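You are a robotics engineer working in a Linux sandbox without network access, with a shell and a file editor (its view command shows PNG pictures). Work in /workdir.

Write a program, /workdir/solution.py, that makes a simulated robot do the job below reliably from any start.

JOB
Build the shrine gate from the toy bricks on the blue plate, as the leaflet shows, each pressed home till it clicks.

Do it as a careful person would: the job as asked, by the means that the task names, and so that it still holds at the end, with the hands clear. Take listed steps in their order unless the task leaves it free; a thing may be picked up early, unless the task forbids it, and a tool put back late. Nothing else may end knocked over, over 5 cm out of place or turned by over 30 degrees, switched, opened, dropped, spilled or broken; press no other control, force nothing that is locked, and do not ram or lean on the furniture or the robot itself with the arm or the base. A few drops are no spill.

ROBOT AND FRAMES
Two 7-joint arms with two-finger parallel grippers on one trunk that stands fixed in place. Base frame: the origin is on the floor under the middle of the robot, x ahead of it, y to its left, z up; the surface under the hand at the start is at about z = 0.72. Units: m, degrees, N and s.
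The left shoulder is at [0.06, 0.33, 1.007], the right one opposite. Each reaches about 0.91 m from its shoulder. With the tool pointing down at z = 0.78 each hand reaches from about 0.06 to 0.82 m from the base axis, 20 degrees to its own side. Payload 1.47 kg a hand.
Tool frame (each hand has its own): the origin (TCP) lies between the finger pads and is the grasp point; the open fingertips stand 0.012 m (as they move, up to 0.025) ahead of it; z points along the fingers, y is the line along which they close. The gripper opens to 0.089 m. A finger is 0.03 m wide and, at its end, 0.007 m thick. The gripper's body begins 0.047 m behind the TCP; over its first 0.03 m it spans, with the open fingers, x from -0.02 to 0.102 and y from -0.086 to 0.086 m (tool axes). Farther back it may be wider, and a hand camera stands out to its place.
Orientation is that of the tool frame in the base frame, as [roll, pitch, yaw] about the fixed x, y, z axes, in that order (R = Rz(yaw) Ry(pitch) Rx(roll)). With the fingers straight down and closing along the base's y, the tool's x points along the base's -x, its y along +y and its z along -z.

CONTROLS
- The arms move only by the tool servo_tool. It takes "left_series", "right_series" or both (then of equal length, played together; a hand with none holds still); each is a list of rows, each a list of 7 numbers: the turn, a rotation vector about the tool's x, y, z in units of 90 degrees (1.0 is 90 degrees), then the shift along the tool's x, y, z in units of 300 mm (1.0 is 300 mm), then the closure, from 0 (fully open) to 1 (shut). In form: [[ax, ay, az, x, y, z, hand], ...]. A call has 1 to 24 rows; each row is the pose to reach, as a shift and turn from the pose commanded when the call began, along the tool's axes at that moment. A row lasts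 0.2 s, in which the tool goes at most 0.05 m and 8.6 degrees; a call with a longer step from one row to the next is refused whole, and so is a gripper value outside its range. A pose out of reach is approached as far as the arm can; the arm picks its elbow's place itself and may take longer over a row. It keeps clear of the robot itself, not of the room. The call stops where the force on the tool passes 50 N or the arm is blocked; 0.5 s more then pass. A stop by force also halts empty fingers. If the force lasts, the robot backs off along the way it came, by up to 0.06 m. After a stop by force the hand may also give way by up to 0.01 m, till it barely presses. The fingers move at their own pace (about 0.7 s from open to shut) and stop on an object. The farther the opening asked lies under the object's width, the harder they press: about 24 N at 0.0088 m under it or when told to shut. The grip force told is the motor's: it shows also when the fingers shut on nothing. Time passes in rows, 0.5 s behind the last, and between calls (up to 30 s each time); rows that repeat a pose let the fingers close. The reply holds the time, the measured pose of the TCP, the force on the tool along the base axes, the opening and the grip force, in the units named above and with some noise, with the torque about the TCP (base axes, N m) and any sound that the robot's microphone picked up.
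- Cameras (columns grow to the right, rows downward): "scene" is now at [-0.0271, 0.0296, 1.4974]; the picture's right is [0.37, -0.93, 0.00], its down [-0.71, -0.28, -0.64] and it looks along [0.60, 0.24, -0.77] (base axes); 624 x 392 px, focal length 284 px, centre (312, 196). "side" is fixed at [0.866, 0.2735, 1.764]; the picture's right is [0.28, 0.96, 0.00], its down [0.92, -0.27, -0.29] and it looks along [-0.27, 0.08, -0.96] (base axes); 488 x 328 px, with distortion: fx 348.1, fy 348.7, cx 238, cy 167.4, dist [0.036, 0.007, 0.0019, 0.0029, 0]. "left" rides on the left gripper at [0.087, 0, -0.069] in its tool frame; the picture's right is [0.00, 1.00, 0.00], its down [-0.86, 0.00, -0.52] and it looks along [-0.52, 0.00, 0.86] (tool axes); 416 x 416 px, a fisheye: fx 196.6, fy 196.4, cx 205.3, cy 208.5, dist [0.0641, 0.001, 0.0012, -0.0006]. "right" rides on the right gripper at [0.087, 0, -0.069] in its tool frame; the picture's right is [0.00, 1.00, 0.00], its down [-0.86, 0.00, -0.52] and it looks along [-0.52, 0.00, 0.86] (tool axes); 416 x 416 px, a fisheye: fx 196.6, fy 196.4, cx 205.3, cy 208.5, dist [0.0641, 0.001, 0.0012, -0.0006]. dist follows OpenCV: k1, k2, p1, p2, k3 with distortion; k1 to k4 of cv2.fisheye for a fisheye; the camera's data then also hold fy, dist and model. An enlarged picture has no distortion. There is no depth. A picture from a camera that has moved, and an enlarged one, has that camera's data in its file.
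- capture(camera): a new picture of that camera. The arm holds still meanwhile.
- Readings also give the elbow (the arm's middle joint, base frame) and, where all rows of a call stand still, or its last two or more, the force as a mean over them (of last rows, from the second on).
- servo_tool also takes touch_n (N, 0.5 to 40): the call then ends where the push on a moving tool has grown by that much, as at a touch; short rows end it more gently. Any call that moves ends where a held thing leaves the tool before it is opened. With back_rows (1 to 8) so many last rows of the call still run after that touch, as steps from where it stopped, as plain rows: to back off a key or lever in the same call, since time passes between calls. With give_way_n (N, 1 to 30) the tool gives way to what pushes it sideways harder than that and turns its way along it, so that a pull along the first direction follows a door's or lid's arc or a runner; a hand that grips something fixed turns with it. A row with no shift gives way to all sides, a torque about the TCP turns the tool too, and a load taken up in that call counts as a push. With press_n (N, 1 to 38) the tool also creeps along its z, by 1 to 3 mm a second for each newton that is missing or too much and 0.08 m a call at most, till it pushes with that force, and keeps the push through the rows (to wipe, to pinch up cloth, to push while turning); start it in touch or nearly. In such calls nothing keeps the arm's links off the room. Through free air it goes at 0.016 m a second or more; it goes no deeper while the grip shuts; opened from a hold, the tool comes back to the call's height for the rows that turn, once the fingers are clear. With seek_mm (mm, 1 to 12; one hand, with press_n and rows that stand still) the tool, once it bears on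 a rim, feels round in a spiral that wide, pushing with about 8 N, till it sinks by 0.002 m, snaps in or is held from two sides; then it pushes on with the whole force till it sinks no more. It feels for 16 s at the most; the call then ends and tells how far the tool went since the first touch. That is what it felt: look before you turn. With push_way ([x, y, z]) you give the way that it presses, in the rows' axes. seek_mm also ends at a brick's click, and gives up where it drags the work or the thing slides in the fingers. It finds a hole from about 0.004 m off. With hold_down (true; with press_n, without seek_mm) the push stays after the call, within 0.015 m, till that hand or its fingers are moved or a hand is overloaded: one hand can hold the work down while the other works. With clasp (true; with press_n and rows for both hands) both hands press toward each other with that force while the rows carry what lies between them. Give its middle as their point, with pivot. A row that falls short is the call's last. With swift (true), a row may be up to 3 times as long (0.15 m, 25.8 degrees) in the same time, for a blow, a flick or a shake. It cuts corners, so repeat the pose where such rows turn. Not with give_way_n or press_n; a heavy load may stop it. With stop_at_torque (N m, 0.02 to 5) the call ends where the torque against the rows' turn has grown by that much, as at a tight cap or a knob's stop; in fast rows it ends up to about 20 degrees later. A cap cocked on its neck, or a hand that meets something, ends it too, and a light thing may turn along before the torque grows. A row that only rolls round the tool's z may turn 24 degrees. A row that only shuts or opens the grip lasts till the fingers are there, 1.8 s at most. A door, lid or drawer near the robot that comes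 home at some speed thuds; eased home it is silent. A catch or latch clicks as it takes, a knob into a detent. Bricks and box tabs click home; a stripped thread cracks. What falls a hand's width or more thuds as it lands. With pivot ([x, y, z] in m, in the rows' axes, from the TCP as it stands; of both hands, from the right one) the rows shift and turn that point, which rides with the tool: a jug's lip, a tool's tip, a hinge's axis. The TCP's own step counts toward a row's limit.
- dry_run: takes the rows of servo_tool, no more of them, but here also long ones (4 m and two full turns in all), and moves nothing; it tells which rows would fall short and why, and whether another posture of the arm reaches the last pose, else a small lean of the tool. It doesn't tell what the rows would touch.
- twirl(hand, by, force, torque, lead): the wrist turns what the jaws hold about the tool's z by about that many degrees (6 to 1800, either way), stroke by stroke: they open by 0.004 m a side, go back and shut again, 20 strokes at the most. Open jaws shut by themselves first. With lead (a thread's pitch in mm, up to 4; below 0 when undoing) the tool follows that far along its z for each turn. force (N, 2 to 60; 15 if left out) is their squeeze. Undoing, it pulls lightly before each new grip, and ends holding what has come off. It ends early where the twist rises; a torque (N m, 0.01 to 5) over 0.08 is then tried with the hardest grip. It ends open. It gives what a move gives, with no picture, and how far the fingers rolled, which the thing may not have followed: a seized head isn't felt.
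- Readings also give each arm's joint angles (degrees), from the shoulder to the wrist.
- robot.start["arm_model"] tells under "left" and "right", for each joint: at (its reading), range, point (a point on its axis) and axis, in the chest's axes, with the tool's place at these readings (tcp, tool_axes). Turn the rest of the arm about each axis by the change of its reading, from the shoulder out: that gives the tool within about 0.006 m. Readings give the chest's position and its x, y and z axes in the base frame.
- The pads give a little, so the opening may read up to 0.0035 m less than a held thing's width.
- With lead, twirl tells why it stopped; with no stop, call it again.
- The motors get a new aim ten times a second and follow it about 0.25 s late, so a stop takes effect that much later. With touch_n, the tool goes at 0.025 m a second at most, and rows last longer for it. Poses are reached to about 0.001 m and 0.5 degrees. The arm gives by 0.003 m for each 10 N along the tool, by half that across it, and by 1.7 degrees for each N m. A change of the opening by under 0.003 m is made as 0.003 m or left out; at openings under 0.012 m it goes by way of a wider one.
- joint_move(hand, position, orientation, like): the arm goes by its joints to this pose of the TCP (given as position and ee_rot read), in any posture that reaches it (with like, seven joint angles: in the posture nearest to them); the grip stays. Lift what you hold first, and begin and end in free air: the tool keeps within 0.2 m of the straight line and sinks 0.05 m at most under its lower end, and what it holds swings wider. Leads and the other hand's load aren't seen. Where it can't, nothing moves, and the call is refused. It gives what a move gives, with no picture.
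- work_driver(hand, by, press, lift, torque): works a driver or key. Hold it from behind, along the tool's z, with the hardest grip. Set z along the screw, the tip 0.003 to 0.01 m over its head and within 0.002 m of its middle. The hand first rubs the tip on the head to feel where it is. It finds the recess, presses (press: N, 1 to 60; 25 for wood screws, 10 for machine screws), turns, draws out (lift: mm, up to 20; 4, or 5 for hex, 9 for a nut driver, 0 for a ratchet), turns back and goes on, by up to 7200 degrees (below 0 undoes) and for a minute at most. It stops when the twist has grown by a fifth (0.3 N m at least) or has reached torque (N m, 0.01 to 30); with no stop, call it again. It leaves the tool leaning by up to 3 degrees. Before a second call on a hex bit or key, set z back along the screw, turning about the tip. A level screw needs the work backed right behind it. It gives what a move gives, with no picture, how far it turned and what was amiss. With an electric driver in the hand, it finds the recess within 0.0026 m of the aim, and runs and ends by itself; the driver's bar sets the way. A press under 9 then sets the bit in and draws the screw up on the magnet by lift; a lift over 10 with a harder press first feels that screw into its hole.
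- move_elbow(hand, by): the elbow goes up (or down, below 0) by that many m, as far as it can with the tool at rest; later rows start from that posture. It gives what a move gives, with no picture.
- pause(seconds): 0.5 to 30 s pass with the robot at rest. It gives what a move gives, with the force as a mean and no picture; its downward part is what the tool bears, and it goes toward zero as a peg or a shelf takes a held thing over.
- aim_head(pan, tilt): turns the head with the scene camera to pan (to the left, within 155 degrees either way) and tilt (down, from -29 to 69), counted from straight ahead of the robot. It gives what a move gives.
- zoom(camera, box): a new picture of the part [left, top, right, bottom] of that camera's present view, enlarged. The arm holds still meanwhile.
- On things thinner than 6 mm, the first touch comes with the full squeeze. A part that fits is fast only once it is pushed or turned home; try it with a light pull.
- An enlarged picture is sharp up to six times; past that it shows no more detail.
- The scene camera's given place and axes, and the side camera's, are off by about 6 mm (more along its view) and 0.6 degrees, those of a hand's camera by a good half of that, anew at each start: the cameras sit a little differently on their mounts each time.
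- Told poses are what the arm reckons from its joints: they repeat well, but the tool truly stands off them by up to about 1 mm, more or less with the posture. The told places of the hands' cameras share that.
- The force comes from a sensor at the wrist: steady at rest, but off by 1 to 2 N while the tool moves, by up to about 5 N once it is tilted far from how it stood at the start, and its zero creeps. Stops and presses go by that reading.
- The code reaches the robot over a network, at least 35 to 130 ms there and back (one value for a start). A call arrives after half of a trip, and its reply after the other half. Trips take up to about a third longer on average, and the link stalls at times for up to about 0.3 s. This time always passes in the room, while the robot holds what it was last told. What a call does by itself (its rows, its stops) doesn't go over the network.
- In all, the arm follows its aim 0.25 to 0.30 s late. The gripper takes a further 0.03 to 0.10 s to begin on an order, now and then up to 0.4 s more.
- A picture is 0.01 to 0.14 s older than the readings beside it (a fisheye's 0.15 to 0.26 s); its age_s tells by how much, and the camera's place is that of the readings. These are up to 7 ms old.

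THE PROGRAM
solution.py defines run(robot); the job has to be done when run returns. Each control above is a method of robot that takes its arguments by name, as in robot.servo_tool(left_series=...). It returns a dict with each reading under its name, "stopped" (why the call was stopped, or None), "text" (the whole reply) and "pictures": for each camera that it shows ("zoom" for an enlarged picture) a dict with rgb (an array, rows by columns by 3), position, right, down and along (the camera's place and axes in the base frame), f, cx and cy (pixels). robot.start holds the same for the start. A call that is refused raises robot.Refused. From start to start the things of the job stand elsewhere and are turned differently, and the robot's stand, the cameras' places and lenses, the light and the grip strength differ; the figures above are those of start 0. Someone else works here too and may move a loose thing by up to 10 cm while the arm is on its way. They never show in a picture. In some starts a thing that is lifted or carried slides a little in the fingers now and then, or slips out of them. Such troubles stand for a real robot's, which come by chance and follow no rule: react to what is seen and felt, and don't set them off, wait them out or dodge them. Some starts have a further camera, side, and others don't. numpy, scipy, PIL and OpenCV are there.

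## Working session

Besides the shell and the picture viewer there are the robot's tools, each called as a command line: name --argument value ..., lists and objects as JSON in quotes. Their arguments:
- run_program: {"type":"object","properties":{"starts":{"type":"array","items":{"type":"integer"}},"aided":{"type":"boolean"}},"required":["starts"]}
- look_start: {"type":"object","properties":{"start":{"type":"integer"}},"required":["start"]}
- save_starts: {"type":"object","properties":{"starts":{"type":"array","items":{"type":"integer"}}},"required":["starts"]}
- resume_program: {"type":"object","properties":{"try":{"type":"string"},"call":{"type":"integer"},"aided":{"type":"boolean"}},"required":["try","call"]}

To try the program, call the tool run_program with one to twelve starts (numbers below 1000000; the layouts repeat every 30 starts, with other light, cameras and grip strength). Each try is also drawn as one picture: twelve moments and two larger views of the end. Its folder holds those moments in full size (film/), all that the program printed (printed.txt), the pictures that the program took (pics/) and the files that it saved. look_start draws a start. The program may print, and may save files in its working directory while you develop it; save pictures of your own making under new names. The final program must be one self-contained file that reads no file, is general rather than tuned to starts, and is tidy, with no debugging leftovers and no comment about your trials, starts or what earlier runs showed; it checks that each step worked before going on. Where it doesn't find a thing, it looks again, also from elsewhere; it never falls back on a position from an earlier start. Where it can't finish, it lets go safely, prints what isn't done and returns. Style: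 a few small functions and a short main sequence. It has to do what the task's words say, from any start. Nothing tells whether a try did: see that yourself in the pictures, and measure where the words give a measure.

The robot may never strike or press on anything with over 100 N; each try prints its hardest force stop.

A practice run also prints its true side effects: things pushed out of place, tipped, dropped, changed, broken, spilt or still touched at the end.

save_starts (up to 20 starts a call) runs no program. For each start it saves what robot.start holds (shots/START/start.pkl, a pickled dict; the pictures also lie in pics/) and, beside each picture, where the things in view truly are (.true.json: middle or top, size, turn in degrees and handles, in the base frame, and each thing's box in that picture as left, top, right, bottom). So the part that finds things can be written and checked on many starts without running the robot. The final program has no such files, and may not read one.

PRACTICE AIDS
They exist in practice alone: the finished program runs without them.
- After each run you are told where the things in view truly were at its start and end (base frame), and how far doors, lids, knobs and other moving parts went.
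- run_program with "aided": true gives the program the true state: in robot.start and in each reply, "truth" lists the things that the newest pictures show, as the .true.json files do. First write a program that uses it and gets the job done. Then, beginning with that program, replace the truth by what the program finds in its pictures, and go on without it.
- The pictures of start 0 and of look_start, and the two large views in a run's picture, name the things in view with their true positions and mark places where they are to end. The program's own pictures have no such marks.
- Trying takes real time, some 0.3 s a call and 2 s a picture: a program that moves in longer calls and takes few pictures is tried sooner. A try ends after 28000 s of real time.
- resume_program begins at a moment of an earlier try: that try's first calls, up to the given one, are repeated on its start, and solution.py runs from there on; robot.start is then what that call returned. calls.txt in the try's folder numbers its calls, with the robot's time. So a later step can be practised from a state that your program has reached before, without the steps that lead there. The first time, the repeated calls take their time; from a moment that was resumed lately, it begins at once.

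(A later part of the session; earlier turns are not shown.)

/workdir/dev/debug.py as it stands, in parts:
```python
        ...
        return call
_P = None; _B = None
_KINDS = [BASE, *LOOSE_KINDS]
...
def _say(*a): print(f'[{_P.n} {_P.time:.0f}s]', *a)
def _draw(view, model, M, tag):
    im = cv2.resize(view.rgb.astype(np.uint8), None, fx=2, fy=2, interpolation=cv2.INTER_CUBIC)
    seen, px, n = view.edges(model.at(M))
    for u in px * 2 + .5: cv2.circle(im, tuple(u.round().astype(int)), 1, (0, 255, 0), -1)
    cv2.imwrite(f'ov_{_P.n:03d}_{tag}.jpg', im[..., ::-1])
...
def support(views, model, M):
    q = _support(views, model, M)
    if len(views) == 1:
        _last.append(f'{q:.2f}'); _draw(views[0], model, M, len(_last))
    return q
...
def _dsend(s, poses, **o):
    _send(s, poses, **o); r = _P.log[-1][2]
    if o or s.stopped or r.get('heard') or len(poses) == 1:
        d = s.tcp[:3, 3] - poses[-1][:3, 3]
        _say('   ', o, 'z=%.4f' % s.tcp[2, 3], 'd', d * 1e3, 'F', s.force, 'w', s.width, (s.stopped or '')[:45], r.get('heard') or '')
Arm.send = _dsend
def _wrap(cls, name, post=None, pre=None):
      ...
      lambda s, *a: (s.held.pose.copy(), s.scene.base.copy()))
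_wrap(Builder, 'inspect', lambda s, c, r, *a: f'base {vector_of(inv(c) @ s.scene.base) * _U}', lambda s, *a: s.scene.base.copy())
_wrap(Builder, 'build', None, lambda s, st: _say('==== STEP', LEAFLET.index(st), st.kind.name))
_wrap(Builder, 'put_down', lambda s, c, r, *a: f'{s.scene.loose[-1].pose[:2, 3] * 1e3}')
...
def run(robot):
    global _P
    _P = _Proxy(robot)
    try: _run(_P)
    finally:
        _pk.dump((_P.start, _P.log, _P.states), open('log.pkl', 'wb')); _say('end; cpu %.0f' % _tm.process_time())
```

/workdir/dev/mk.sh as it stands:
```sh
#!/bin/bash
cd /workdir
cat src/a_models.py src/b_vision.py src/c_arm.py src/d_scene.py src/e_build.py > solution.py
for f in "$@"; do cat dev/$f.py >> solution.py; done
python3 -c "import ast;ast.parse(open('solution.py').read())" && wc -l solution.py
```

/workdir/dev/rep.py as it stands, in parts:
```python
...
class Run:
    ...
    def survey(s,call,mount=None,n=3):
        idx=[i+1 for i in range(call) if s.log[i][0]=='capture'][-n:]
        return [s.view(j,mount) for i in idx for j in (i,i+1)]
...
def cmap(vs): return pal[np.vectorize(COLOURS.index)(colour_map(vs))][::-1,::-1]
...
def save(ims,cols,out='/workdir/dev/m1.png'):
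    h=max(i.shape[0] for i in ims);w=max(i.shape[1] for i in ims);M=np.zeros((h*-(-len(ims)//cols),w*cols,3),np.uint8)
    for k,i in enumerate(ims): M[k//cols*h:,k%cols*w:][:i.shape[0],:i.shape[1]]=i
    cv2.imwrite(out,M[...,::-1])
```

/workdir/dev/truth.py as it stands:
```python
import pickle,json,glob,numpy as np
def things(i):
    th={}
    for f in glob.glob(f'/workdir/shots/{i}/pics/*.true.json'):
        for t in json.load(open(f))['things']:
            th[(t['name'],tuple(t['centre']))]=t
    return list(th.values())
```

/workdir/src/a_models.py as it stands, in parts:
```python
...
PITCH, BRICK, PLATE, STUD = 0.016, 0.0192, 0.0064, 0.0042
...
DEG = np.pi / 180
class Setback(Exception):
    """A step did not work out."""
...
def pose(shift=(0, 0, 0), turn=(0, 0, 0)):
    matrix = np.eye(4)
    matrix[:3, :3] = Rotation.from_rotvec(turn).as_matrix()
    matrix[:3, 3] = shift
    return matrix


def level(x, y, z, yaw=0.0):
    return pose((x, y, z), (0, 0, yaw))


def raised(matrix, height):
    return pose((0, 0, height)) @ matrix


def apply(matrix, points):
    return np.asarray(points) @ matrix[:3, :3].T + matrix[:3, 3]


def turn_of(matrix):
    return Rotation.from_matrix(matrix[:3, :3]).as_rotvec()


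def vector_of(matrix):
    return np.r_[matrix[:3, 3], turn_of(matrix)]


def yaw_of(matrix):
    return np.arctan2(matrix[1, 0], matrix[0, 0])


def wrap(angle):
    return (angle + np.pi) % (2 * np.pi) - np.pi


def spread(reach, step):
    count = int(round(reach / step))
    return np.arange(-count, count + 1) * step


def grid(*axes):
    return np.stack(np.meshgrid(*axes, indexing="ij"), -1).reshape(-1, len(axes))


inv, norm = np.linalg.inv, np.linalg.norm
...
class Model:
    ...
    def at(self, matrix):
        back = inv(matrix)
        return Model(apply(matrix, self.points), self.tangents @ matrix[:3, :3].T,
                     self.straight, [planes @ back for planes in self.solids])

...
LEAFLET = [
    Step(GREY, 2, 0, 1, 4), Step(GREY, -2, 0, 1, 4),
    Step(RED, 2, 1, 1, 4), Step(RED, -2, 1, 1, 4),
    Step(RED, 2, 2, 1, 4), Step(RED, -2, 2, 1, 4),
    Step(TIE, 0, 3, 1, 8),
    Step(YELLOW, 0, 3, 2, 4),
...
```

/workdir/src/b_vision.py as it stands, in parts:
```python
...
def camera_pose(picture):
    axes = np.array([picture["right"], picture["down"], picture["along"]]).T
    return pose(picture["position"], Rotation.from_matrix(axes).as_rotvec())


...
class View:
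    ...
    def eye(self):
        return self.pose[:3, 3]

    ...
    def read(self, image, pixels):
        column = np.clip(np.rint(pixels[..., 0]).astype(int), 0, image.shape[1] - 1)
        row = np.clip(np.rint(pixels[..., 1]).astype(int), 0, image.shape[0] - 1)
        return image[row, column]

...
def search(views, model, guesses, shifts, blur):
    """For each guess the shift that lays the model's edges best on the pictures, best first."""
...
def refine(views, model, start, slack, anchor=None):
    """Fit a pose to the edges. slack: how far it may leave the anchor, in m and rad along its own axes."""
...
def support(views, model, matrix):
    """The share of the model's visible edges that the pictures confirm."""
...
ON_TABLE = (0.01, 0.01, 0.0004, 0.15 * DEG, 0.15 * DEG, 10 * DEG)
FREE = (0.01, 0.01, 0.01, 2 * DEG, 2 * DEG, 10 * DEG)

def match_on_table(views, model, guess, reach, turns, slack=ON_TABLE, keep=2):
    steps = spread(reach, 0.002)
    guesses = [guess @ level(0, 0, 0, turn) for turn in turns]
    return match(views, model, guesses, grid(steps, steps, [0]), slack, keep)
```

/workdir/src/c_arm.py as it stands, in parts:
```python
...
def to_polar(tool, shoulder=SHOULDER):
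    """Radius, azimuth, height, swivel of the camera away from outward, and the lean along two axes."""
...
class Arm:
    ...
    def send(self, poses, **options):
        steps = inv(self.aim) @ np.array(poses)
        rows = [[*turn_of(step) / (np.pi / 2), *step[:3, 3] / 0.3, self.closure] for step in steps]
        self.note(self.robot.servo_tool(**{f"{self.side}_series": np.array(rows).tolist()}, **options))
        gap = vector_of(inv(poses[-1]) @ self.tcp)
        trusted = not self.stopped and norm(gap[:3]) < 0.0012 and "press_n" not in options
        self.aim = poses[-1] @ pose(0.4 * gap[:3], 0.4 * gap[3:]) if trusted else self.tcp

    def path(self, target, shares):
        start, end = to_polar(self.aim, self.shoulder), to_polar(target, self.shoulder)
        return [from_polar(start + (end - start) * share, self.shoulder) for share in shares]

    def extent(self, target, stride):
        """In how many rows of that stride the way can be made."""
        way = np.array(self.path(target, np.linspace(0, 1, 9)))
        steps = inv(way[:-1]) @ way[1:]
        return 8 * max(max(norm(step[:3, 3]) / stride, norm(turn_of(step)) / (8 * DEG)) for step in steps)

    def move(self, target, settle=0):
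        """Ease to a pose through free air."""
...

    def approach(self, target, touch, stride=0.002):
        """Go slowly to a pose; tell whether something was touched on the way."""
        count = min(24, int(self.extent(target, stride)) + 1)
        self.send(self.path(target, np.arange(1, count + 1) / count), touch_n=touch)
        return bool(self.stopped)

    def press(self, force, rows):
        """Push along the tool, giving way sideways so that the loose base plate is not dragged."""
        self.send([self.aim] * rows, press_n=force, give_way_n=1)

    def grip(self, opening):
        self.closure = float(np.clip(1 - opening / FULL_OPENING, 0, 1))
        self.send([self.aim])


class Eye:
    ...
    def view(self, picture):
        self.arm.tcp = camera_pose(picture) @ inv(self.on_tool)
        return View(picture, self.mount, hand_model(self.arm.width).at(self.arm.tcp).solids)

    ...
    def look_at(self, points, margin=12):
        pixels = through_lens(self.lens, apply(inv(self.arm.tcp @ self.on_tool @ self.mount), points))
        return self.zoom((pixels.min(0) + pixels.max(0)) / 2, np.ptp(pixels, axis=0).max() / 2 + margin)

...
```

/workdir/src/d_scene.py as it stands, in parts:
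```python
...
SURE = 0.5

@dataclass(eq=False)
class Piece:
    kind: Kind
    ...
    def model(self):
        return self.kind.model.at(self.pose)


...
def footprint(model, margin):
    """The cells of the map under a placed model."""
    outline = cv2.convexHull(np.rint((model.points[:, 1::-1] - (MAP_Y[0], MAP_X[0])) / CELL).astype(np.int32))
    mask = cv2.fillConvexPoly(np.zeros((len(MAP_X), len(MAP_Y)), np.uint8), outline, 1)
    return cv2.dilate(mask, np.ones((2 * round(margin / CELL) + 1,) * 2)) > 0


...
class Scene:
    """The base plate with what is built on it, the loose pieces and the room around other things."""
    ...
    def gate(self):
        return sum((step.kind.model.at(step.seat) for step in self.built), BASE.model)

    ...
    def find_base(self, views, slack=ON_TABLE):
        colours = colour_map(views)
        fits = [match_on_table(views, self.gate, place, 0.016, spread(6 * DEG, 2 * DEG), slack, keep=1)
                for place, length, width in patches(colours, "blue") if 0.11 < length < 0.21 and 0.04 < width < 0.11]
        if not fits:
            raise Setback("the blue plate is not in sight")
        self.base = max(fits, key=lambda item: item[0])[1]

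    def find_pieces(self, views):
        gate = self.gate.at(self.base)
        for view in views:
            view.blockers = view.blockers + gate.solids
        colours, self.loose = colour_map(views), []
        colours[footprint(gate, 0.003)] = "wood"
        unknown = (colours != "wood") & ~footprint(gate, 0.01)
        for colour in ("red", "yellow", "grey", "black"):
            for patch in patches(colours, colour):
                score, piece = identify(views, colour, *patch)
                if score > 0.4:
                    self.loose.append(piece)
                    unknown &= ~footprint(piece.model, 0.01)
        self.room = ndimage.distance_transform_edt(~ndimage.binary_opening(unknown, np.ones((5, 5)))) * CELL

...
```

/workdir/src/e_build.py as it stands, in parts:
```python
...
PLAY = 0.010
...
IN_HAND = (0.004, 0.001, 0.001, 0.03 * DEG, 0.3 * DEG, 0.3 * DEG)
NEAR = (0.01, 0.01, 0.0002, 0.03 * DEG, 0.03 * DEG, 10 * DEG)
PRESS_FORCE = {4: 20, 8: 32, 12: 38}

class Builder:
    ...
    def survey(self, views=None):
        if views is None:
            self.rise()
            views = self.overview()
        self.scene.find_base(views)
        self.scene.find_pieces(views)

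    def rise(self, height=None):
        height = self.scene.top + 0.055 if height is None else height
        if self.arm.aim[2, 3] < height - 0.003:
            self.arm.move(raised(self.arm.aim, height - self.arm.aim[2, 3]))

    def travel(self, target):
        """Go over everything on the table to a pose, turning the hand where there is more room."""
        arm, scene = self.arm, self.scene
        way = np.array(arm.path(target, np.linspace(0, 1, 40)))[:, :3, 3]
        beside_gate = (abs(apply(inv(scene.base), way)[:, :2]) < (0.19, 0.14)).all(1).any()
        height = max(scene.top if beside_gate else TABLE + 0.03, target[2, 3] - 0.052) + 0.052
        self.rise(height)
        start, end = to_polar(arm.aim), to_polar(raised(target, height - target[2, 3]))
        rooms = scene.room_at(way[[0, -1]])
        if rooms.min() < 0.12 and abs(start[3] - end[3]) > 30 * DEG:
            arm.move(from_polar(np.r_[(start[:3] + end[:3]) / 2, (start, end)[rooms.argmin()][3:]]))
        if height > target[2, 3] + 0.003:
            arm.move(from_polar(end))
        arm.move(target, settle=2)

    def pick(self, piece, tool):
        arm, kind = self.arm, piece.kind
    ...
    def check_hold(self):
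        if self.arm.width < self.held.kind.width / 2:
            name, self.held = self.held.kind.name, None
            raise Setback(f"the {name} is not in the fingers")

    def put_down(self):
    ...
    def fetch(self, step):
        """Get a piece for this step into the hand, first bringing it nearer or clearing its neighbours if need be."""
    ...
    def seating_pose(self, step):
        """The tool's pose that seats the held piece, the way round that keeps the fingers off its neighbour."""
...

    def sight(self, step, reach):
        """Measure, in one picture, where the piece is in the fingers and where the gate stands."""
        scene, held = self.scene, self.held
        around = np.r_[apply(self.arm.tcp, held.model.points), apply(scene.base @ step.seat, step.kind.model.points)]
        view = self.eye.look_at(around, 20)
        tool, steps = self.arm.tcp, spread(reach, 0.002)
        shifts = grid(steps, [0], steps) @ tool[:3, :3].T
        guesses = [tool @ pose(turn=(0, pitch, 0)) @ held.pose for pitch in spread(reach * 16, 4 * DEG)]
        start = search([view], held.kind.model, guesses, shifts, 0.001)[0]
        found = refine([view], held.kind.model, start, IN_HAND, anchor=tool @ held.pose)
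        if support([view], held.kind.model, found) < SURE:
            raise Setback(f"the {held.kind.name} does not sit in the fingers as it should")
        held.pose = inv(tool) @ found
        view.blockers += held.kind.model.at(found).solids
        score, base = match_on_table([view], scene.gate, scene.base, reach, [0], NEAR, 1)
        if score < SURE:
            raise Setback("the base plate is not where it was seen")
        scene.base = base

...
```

```bash
cd /workdir && ls runs/014_start0 runs/015_start0; tail -30 runs/014_start0/calls.txt | cut -c1-200; python3 - <<'E'
import pickle
s,l=pickle.load(open('runs/010_start0/log.pkl','rb'))[:2]
print(l[38][2]['text']); print(l[39][2]['text']); print(l[124][2]['text']);print(l[124][2].keys())
E
```

```text
runs/014_start0:
calls.txt
film
film.png
log.pkl
pics
printed.txt
q.pkl
solution.py

runs/015_start0:
calls.txt
film
film.png
log.pkl
printed.txt
q.pkl
solution.py
89 98.0 s servo_tool
90 98.0 s zoom
91 98.8 s servo_tool
92 98.9 s zoom
93 99.7 s servo_tool
94 99.8 s zoom
95 100.6 s servo_tool
96 100.7 s zoom
97 101.5 s servo_tool
98 101.5 s zoom
99 102.3 s servo_tool
100 102.4 s zoom
101 103.2 s servo_tool
102 103.3 s zoom
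103 104.1 s servo_tool
104 104.2 s zoom
105 105.0 s servo_tool
106 105.0 s zoom
107 105.9 s servo_tool
108 105.9 s zoom
109 106.7 s servo_tool
110 106.8 s zoom
111 107.6 s servo_tool
112 107.7 s zoom
113 108.5 s servo_tool
114 108.5 s zoom
115 109.4 s servo_tool
116 109.4 s zoom
117 110.2 s servo_tool
118 110.3 s zoom
time: 77.2
left_position: [0.6849, 0.3968, 0.7617]
left_ee_rot: [179.7, -0.6, -70.1]
left_force: [-0.1, 0.1, 0.0]
left_moment: [0.02, 0.02, 0.0]
left_gripper_width: 0.0317
left_grip_force: 23.5
left_joint angles: [-15.8, 45.9, 12.3, 86.1, -10.7, 49.4, -70.3]
left_elbow: [0.3002, 0.3862, 1.1741]
right_position: [0.633, -0.3872, 1.0804]
right_ee_rot: [-180.0, -0.2, 127.2]
right_force: [-0.4, 0.2, 0.1]
right_moment: [-0.03, -0.08, -0.02]
right_gripper_width: 0.0889
right_grip_force: 0.0
right_joint angles: [6.4, 22.1, -16.9, 70.3, 6.4, 88.7, -136.7]
right_elbow: [0.2181, -0.328, 1.26]
left joints allow a turn about the tool's z of: [120.0, -280.0]
chest position: [0.0001, 0.0001, 1.0069]
chest axes: [[1.0, 0.0, 0.0], [0.0, 1.0, 0.0], [0.0, 0.0, 1.0]]
head pan, tilt: [21.5, 50.2]
stopped in row 7 (left hand): the force on the tool changed by as much as was asked; the commanded pose now lies on the row's line, as far along as the tool got
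time: 79.8
left_position: [0.6878, 0.3967, 0.7572]
left_ee_rot: [179.9, -0.2, -70.0]
left_force: [-2.8, -0.3, 20.3]
left_mean force: [-2.37, -0.22, 15.47]
left_moment: [-0.05, -0.1, -0.03]
left_gripper_width: 0.0317
left_grip_force: 23.8
left_joint angles: [-15.2, 46.9, 11.9, 85.0, -11.1, 49.4, -69.8]
left_elbow: [0.3031, 0.3849, 1.1701]
right_position: [0.6325, -0.3877, 1.0806]
right_ee_rot: [-180.0, -0.2, 127.2]
right_force: [-0.4, 0.2, 0.2]
right_mean force: [-0.38, 0.21, 0.16]
right_moment: [-0.03, -0.06, -0.01]
right_gripper_width: 0.0889
right_grip_force: 0.1
right_joint angles: [6.4, 22.1, -16.9, 70.3, 6.4, 88.7, -136.7]
right_elbow: [0.2181, -0.328, 1.26]
left joints allow a turn about the tool's z of: [120.0, -280.0]
chest position: [-0.0004, -0.0001, 1.0069]
chest axes: [[1.0, 0.0, 0.0005], [0.0, 1.0, 0.0003], [-0.0005, -0.0003, 1.0]]
head pan, tilt: [21.5, 50.2]
heard: click
time: 219.0
left_position: [0.6452, 0.5204, 0.8019]
left_ee_rot: [179.8, 0.0, 11.4]
left_force: [-0.2, -0.1, -0.2]
left_moment: [0.01, -0.01, 0.01]
left_gripper_width: 0.0
left_grip_force: 17.3
left_joint angles: [-19.6, 38.6, 1.9, 90.2, -1.3, 51.2, -6.0]
left_elbow: [0.272, 0.4028, 1.203]
right_position: [0.633, -0.3876, 1.0805]
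right_ee_rot: [-180.0, -0.3, 127.2]
right_force: [-0.4, -0.4, 0.0]
right_moment: [0.07, -0.05, -0.01]
right_gripper_width: 0.0889
right_grip_force: 0.0
right_joint angles: [6.3, 22.1, -16.7, 70.3, 6.4, 88.7, -136.6]
right_elbow: [0.2181, -0.3279, 1.2602]
left joints allow a turn about the tool's z of: [190.0, -210.0]
chest position: [0.0001, 0.0001, 1.0069]
chest axes: [[1.0, 0.0, 0.0], [0.0, 1.0, 0.0], [0.0, 0.0, 1.0]]
head pan, tilt: [21.5, 50.2]
stopped in row 3 (left hand): the held thing left the tool; the commanded pose is now the measured one
dict_keys(['stopped', 'text', 'time', 'left_position', 'left_ee_rot', 'left_force', 'left_moment', 'left_gripper_width', 'left_grip_force', 'left_joint angles', 'left_elbow', 'right_position', 'right_ee_rot', 'right_force', 'right_moment', 'right_gripper_width', 'right_grip_force', 'right_joint angles', 'right_elbow', "left joints allow a turn about the tool's z of", 'chest position', 'chest axes', 'head pan, tilt', 'stopped in row 3 (left hand)', 'truth', 'pictures'])
```

```bash
cd /workdir && cut -c1-230 runs/011_start0/printed.txt | tail -40; tail -32 runs/011_start0/solution.py; tail -25 runs/012_start0/solution.py
```

```text
[1 77s]     {'touch_n': 2} z=0.7618 d [-0.  -0.2  5.5] F [0.1, 0.1, -0.1] w 0.0317 stopped in row 6 (left hand): the force on th 
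[1 77s] touch [ 0.  -0.2 -4. ] rot [ 0.  0. -0.]
[2 80s]     {'touch_n': 20} z=0.7609 d [10.14  0.62 29.1 ] F [0.3, 0.0, -0.3] w 0.0317 stopped in row 12 (left hand): the force on t 
time: 80.1 | left_position: [0.6845, 0.3963, 0.7609] | left_ee_rot: [-179.9, -0.4, -70.0] | left_force: [0.3, 0.0, -0.3] | left_moment: [0.01, 0.03, 0.0] | left_gripper_width: 0.0317 | left_grip_force: 24.0 | left_joint angles: [-
[2 80s] ramp [-0.3 -0.7 -4.9] rot [ 0.15  0.16 -0.4 ]
[3 84s]     {'touch_n': 20} z=0.7573 d [ 9.44  1.91 26.4 ] F [-0.2, -0.1, 0.6] w 0.0317 stopped in row 15 (left hand): the force on t click
time: 83.7 | left_position: [0.6835, 0.3971, 0.7573] | left_ee_rot: [-179.6, -0.7, -70.0] | left_force: [-0.2, -0.1, 0.6] | left_moment: [0.06, -0.01, 0.0] | left_gripper_width: 0.0317 | left_grip_force: 23.8 | left_joint angles: 
[3 84s] ramp 0.35 [-1.3  0.1 -8.5] rot [-0.02 -0.22 -0.4 ]
[4 87s]     {'touch_n': 20} z=0.7573 d [ 7.16 -0.6  30.  ] F [-0.4, -0.1, 1.0] w 0.0317 stopped in row 12 (left hand): the force on t 
time: 86.6 | left_position: [0.6832, 0.3957, 0.7573] | left_ee_rot: [-179.7, -0.7, -70.0] | left_force: [-0.4, -0.1, 1.0] | left_moment: [0.0, 0.04, -0.01] | left_gripper_width: 0.0317 | left_grip_force: 23.9 | left_joint angles: 
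[4 87s] ramp 0.25 [-1.6 -1.3 -8.5] rot [-0.06 -0.13 -0.4 ]
[5 90s]     {'touch_n': 20} z=0.7573 d [13.03  2.12 30.  ] F [-0.3, -0.1, 1.1] w 0.0317 stopped in row 12 (left hand): the force on t 
time: 89.6 | left_position: [0.6828, 0.3964, 0.7573] | left_ee_rot: [-179.7, -0.7, -70.0] | left_force: [-0.3, -0.1, 1.1] | left_moment: [0.07, 0.0, 0.01] | left_gripper_width: 0.0317 | left_grip_force: 23.9 | left_joint angles: [
[5 90s] ramp 0.45 [-2.  -0.6 -8.5] rot [-0.06 -0.13 -0.4 ]
[6 92s]     {'press_n': 20, 'give_way_n': 1, 'push_way': [-0.09096512077533545, 0.3255888330208553, 0.9411255275543462]} z=0.7569 d [ 0.2 -0.2 -0.4] F [5.7, 0.5, 18.4] w 0.0317  
[6 92s] press [-1.8 -0.8 -8.9] rot [ 0.28 -0.75 -0.29]
[7 93s]     {'touch_n': 1} z=0.7570 d [-0.1  0.   5.1] F [-0.3, 0.0, 0.8] w 0.0317 stopped in row 3 (left hand): the force on th 
[7 93s] relax [-1.9 -0.8 -8.8] rot [ 0.28 -0.75 -0.29]
[8 95s]     {'press_n': 20, 'give_way_n': 1, 'push_way': [-0.08998612832564282, 0.336899007397273, 0.9372307909600992]} z=0.7568 d [-0.7 -0.4 -0.2] F [5.5, 0.4, 17.9] w 0.0317  
[8 95s] press [-2.6 -1.2 -9. ] rot [ 0.36 -1.25 -0.29]
[9 96s]     {'touch_n': 1} z=0.7569 d [-0.1  0.   5.1] F [-0.1, 0.0, 0.3] w 0.0317 stopped in row 2 (left hand): the force on th 
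[9 96s] relax [-2.7 -1.2 -8.9] rot [ 0.36 -1.25 -0.29]
[10 98s]     {'press_n': 20, 'push_way': [-0.09179222295318189, 0.3450206222294575, 0.9340957970367446]} z=0.7567 d [ 0.   0.  -0.2] F [-4.1, -0.7, 22.2] w 0.0317  
[10 98s] press [-2.7 -1.2 -9.1] rot [ 0.44 -1.76 -0.28]
[11 101s]     {'press_n': 1, 'push_way': [-0.09179222295318189, 0.3450206222294575, 0.9340957970367446]} z=0.7568 d [ 0.3 -0.2  0.1] F [0.6, 0.3, 2.1] w 0.0317  
[11 101s] relax [-2.4 -1.4 -9. ] rot [ 0.37 -1.57 -0.18]
[12 102s] plain 0.005 [1.2, 0.0, 6.7] [-2.6 -1.4 -9.1] rot [ 0.4  -1.66 -0.28]
[13 103s] plain 0.01 [-1.0, 0.1, 13.9] [-2.6 -1.4 -9.1] rot [ 0.4  -1.66 -0.28]
[14 104s] plain 0.015 [-0.2, 0.0, 19.8] [-2.7 -1.4 -9.1] rot [ 0.44 -1.76 -0.28]
[15 105s] plain 0.02 [-1.4, 0.2, 25.5] [-2.8 -1.5 -9.3] rot [ 0.57 -2.13 -0.27]
[16 107s] plain 0.01 [0.4, 0.4, 12.8] [-2.8 -1.5 -9.3] rot [ 0.57 -2.13 -0.27]
[17 108s] plain 0 [-0.5, 0.3, 1.3] [-2.8 -1.4 -9. ] rot [ 0.3  -1.38 -0.18]
[17 108s] end; cpu 1
def run(robot):
    global _P
    _P = _Proxy(robot)
    try: _run(_P)
    finally:
        _pk.dump((robot.start, _P.log), open('log.pkl', 'wb')); _say('end; cpu %.0f' % _tm.process_time())

def _run(robot):
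    arm=Arm(robot,'left');arm.closure=1
    out=lambda: np.r_[arm.tcp[:2,3]-SHOULDER[:2],0]/norm(arm.tcp[:2,3]-SHOULDER[:2])
    def show(tag): _say(tag,(arm.tcp[:3,3]-p0)*1e3,'rot',turn_of(arm.tcp@inv(T0))/DEG)
    T0=arm.tcp.copy();p0=arm.tcp[:3,3].copy()
    arm.approach(raised(arm.aim,-0.0095),touch=2,stride=0.001);show('touch')
    def ramp(F,k,depth,n=20):
        way=np.array([0,0,-1])-k*out();a=arm.aim
        arm.send([pose(way*depth*(i+1)/n)@a for i in range(n)],touch_n=F)
        print(_P.log[-1][2]['text'][:400].replace('\n',' | '))
    ramp(20,0.35,0.03);show('ramp')
    for k in (0.35,0.25,0.45):
        ramp(20,k,0.03);show(f'ramp {k}')
    for k in (0.35,0.35):
        way=arm.aim[:3,:3].T@(np.array([0,0,-1])-k*out())
        arm.send([arm.aim]*8,press_n=20,give_way_n=1,push_way=(way/norm(way)).tolist());show('press')
        arm.send([raised(arm.aim,-0.001*i) for i in range(1,6)],touch_n=1);show('relax')
    way=arm.aim[:3,:3].T@(np.array([0,0,-1])-0.35*out())
    arm.send([arm.aim]*8,press_n=20,push_way=(way/norm(way)).tolist());show('press')
    arm.send([arm.aim]*8,press_n=1,push_way=(way/norm(way)).tolist());show('relax')
    a=arm.aim
    for d in (0.005,0.01,0.015,0.02,0.01,0):
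        arm.aim=a if d==0.005 else last
        last=pose((np.array([0,0,-1])-0.35*out())*d)@a
        arm.send([last]*3);show(f'plain {d} {arm.force}')
    _P = _Proxy(robot)
    try: _run(_P)
    finally:
        _pk.dump((_P.start, _P.log, _P.states), open('log.pkl', 'wb')); _say('end; cpu %.0f' % _tm.process_time())

def _run(robot):
    b=Builder(robot);b.get_ready();b.calibrate();step=LEAFLET[0];b.fetch(step);arm=b.arm
    b.travel(raised(b.seating_pose(step),0.045));b.sight(step,0.008)
    out=lambda: np.r_[arm.tcp[:2,3]-SHOULDER[:2],0]/norm(arm.tcp[:2,3]-SHOULDER[:2])
    rng=np.random.default_rng(0)
    arm.move(raised(b.seating_pose(step),0.008),settle=1);b.sight(step,0.002)
    def off(): return vector_of(inv(b.scene.base@step.seat)@arm.tcp@b.held.pose@level(0,0,0,round(yaw_of(inv(arm.tcp@b.held.pose)@b.scene.base)/(np.pi/2))*np.pi/2))*_U
    for k in range(30):
        tool=pose(b.scene.base[:3,:3]@np.r_[rng.uniform(-1.1,1.1,2)*1e-3,0])@b.seating_pose(step)
        arm.move(raised(tool,0.0065))
        arm.approach(raised(tool,0),touch=1,stride=0.0005);o1=off();b0=b.scene.base
        a=raised(tool,arm.tcp[2,3]-tool[2,3]);arm.aim=a
        way=np.array([0,0,-1])-0.35*out();res=[]
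        for d in (0.004,0.008):
            arm.aim=a if d==0.004 else last
            last=pose(way*d)@a
            _send(arm,[pose(way*(d-0.004+0.001*i))@a for i in (1,2,3,4,4)]);res.append(f'F{np.array(arm.force)} o{off()[:3]}')
        arm.aim=last;_send(arm,[a,a]);arm.aim=a
        arm.move(raised(tool,0.008),settle=1);b.sight(step,0.002)
        print('RES',o1,*res,'plate',(vector_of(inv(b0)@b.scene.base)*_U)[[0,1,5]],arm.clicked)
```

```bash
cd /workdir && cat > dev/t6.py <<'E'
from rep import *
r=Run('010_start0');mount=pose(np.array([-1.6,-.54,1.2])/1e3,np.array([-.27,.18,.04])*DEG)
vs=r.survey(69,mount)
import t3
sc=Scene();sc.built=LEAFLET[:1];sc.find_base(vs)
_id=t3.identify
def idn(*a):
    q=_id(*a);print(f'{a[1]} {a[2][:2,3]} {a[3]*1e3:.0f}x{a[4]*1e3:.0f}:{q[0]:.2f}');return q
t3.identify=idn
sc.find_pieces(vs)
c=cv2.resize(cmap(vs),None,fx=1.386,fy=1.386,interpolation=cv2.INTER_NEAREST)
save([vs[0].rgb.astype(np.uint8),vs[2].rgb.astype(np.uint8),vs[4].rgb.astype(np.uint8),c[:,:416],c[:,416:],vs[3].rgb.astype(np.uint8)[:416,:416]],3)
print(vs[3].rgb.shape)
E
python3 dev/t6.py
```

```text
red [0.28 0.36] 43x18:0.38
red [0.31 0.34] 22x20:0.37
red [0.47 0.07] 129x41:0.63
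red [0.48 0.26] 58x45:0.00
red [0.56 0.44] 43x40:0.73
red [0.6  0.28] 40x38:0.76
red [0.61 0.61] 45x42:0.70
red [0.65 0.52] 45x37:0.75
red [0.7 0.1] 144x39:0.69
red [0.71 0.51] 42x38:0.78
yellow [0.3 0.5] 30x23:0.55
yellow [0.52 0.51] 38x35:0.71
grey [0.3  0.85] 67x34:0.00
grey [0.46 0.51] 108x41:0.00
grey [0.6  0.36] 39x37:0.72
black [ 0.4  -0.04] 173x31:0.00
black [0.63 0.2 ] 69x35:0.70
black [0.7  0.21] 48x36:0.70
black [0.7  0.57] 50x32:0.74
(416, 416, 3)
```

View /workdir/dev/m1.png

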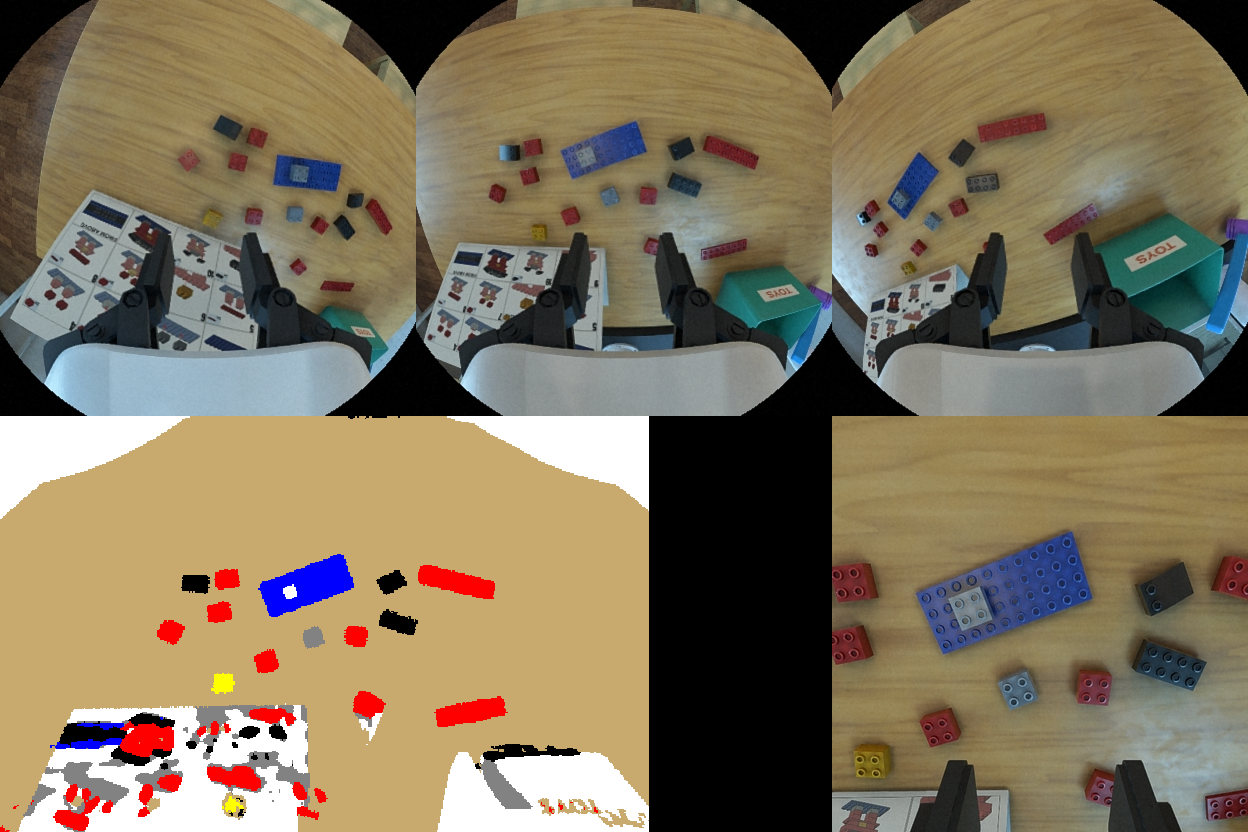

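```bash
cd /workdir && python3 - <<'E'
import re
p='src/c_arm.py';s=open(p).read()
s=s.replace('''        gap = vector_of(inv(poses[-1]) @ self.tcp)
        trusted = not self.stopped and norm(gap[:3]) < 0.0012 and "press_n" not in options
        self.aim = poses[-1] @ pose(0.4 * gap[:3], 0.4 * gap[3:]) if trusted else self.tcp
''','''        told, way = poses[-1], steps[-1, :3, 3]
        if self.stopped:
            share = (inv(self.aim) @ self.tcp)[:3, 3] @ way / max(way @ way, 1e-9)
            told = self.aim @ pose(share * way, share * turn_of(steps[-1]))
        gap = vector_of(inv(told) @ self.tcp)
        self.aim = told @ pose(0.3 * gap[:3], 0.3 * gap[3:]) if norm(gap[:3]) < 0.0015 else self.tcp
''')
s=s.replace('''    def press(self, force, rows):
        """Push along the tool, giving way sideways so that the loose base plate is not dragged."""
        self.send([self.aim] * rows, press_n=force, give_way_n=1)
''','''    def press(self, force):
        """Push straight down up to that force. The aim leans inward as much as the loaded arm yields outward."""
        radius, bearing, height = to_polar(self.aim, self.shoulder)[:3]
        lean = 0.36 - (height - 0.757) - 0.6 * (radius - 0.63)
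        way = -np.array([lean * np.cos(bearing), lean * np.sin(bearing), 1]) * (0.012 + 0.001 * force)
        self.send([pose(way * share) @ self.aim for share in np.arange(1, 25) / 24], touch_n=force)
''')
s=s.replace('''        self.arm.tcp = camera_pose(picture) @ inv(self.on_tool)
''','')
open(p,'w').write(s)

p='src/e_build.py';s=open(p).read()
a=s.index('    def sight(self, step, reach):');b=s.index('def run(robot):')
s=s[:a]+'''    def sight(self, step, reach, around):
        """Measure, in one picture, where the piece is in the fingers and where the gate stands."""
        scene, held, tool = self.scene, self.held, self.arm.tcp
        self.check_hold()
        view = self.eye.look_at(np.r_[apply(tool, held.model.points), apply(scene.base, around.points)], 20)
        steps = spread(reach, 0.002)
        guesses = [tool @ pose(turn=(0, pitch, 0)) @ held.pose for pitch in spread(reach * 16, 4 * DEG)]
        start = search([view], held.kind.model, guesses, grid(steps, [0], steps) @ tool[:3, :3].T, 0.001)[0]
        found = refine([view], held.kind.model, start, IN_HAND, anchor=tool @ held.pose)
        if support([view], held.kind.model, found) < SURE:
            raise Setback(f"the {held.kind.name} does not sit in the fingers as it should")
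        held.pose = inv(tool) @ found
        view.blockers += held.kind.model.at(found).solids
        scene.follow_base(view, reach)

    def place(self, step):
        """Bring the held piece over its seat and press it home."""
        arm, scene, landing = self.arm, self.scene, step.kind.model.at(step.seat)
        self.travel(raised(self.seating_pose(step), 0.045))
        self.sight(step, 0.008, scene.gate)
        aside = pose(scene.base[:3, 0] * np.sign(step.along) * 0.0012 * step.beside)
        arm.move(aside @ raised(self.seating_pose(step), 0.028))
        if arm.approach(aside @ raised(self.seating_pose(step), 0.008), touch=4, stride=0.004, settle=2):
            raise Setback(f"the {step.kind.name} met something over its seat")
        clicked = False
        for attempt in range(8):
            self.sight(step, 0.002, landing)
            tool = self.seating_pose(step)
            arm.move(raised(tool, 0.0065))
            arm.approach(raised(tool, -0.002), touch=2, stride=0.001)
            arm.press(min(38, PRESS_FORCE[step.studs] + 2 * attempt))
            clicked |= arm.clicked
            if clicked and arm.tcp[2, 3] < tool[2, 3] + 0.001:
                return self.release(step)
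        raise Setback(f"the {step.kind.name} does not click home")

    def release(self, step):
        """Let go of the seated piece and see that it has stayed."""
        arm, scene = self.arm, self.scene
        arm.grip(step.kind.width + PLAY)
        scene.built.append(step)
        self.held = None
        arm.move(raised(arm.aim, 0.05), settle=2)
        view = self.eye.look_at(apply(scene.base, scene.gate.points), 20)
        scene.follow_base(view, 0.004)
        support([view], step.kind.model, scene.base @ step.seat)

    def recover(self):
        """Empty the hand and look at the table anew."""
        if self.held and self.arm.width > self.held.kind.width / 2:
            self.put_down()
        self.held = None
        self.survey()

    def build(self, step):
        for attempt in range(6):
            try:
                if attempt:
                    self.recover()
                if step not in self.scene.built:
                    self.fetch(step)
                    self.place(step)
                return
            except Setback as setback:
                print(f"Setback: {setback}.")
        raise Setback(f"the {step.kind.name} could not be built in")


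'''+s[b:]
s=s.replace('''        if views is None:
            self.rise()
''','''        if views is None:
            self.rise()
            self.arm.closure = 0.0
''')
s=s.replace("arm.move(target, settle=2)\n\n    def pick","arm.move(target, settle=3)\n\n    def pick")
open(p,'w').write(s)

p='src/c_arm.py';s=open(p).read()
s=s.replace('''    def approach(self, target, touch, stride=0.002):
        """Go slowly to a pose; tell whether something was touched on the way."""
        count = min(24, int(self.extent(target, stride)) + 1)
        self.send(self.path(target, np.arange(1, count + 1) / count), touch_n=touch)
''','''    def approach(self, target, touch, stride=0.002, settle=0):
        """Go slowly to a pose; tell whether something was touched on the way."""
        count = min(20, int(self.extent(target, stride)) + 1)
        self.send(self.path(target, np.minimum(np.arange(1, count + settle + 1) / count, 1)), touch_n=touch)
''')
open(p,'w').write(s)

p='src/d_scene.py';s=open(p).read()
s=s.replace('''    def find_pieces(self, views):''','''    def follow_base(self, view, reach):
        """Fit the gate anew to a close picture, and make sure that no other row of studs fits better."""
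        score, base = match_on_table([view], self.gate, self.base, reach, [0], NEAR, 1)
        rivals = [support([view], self.gate, base @ level(studs * PITCH, 0, 0)) for studs in (-2, -1, 1, 2)]
        if score < max(SURE, *rivals):
            raise Setback("the base plate is not where it was seen")
        self.base = base

    def find_pieces(self, views):''')
s=s.replace('''        unknown = (colours != "wood") & ~footprint(gate, 0.01)
''','''        unknown = (colours != "wood") & ~footprint(gate, 0.01)
        colours[ndimage.binary_opening(ndimage.binary_fill_holes(unknown), np.ones((25, 25)))] = "other"
''').replace("if score > 0.4:","if score > 0.45:")
open(p,'w').write(s)
p='src/e_build.py';s=open(p).read()
s=s.replace("NEAR = (0.01, 0.01, 0.0002, 0.03 * DEG, 0.03 * DEG, 10 * DEG)\n","")
open(p,'w').write(s)
p='src/b_vision.py';s=open(p).read()
s=s.replace("FREE = (","NEAR = (0.01, 0.01, 0.0002, 0.03 * DEG, 0.03 * DEG, 10 * DEG)\nFREE = (")
open(p,'w').write(s)
p='src/a_models.py';s=open(p).read()
s=s.replace("@dataclass\nclass Step:","@dataclass(eq=False)\nclass Step:")
open(p,'w').write(s)
p='dev/debug.py';s=open(p).read()
s=s.replace("_wrap(Builder, 'inspect',","_wrap(Builder, 'release',")
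s=s.replace("_last.append(f'{q:.2f}'); _draw(views[0], model, M, len(_last))","_last.append(int(q * 100))\n        if len(_last) in (1, 2): _draw(views[0], model, M, len(_last))")
s=s.replace("""        d = s.tcp[:3, 3] - poses[-1][:3, 3]
        _say('   ', o, 'z=%.4f' % s.tcp[2, 3], 'd', d * 1e3, 'F', s.force, 'w', s.width, (s.stopped or '')[:45], r.get('heard') or '')""",
"""        off = ''
        if _B.held and _step and _B.scene.base is not None:
            seat = _B.scene.base @ _step.seat; e = inv(seat) @ s.tcp @ _B.held.pose
            if norm(e[:3, 3]) < 0.03: off = f'off {e[:3, 3] * 1e3} tilt {e[:2, 2] / DEG} yaw {wrap(4 * yaw_of(e)) / 4 / DEG:.1f}'
        _say('   ', o.get('touch_n', ''), 'z=%.4f' % s.tcp[2, 3], off, 'F', s.force, 'w', s.width, (s.stopped or '').split(':')[-1][:22], r.get('heard') or '')""")
s=s.replace("_wrap(Builder, 'build', None, lambda s, st: _say('==== STEP', LEAFLET.index(st), st.kind.name))","""_step = None
def _pre_build(s, st):
    global _step
    _step = st; _say('==== STEP', LEAFLET.index(st), st.kind.name)
_wrap(Builder, 'build', None, _pre_build)""")
s=s.replace("_P = None; _B = None","_P = None; _B = None; _step = None")
open('dev/debug.py','w').write(s)
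E
grep -n "_B.held" dev/debug.py; sed -i 's/if _B.held and _step/if getattr(_B, "held", None) and _step/' dev/debug.py; dev/mk.sh debug; python3 dev/t6.py | head -8
```

```text
57:        if _B.held and _step and _B.scene.base is not None:
58:            seat = _B.scene.base @ _step.seat; e = inv(seat) @ s.tcp @ _B.held.pose
1016 solution.py
red [0.31 0.34] 22x20:0.37
red [0.47 0.07] 129x41:0.63
red [0.48 0.26] 58x45:0.00
red [0.56 0.44] 43x40:0.73
red [0.6  0.28] 40x38:0.76
red [0.61 0.61] 45x42:0.70
red [0.65 0.52] 45x37:0.75
red [0.7 0.1] 144x39:0.69
```

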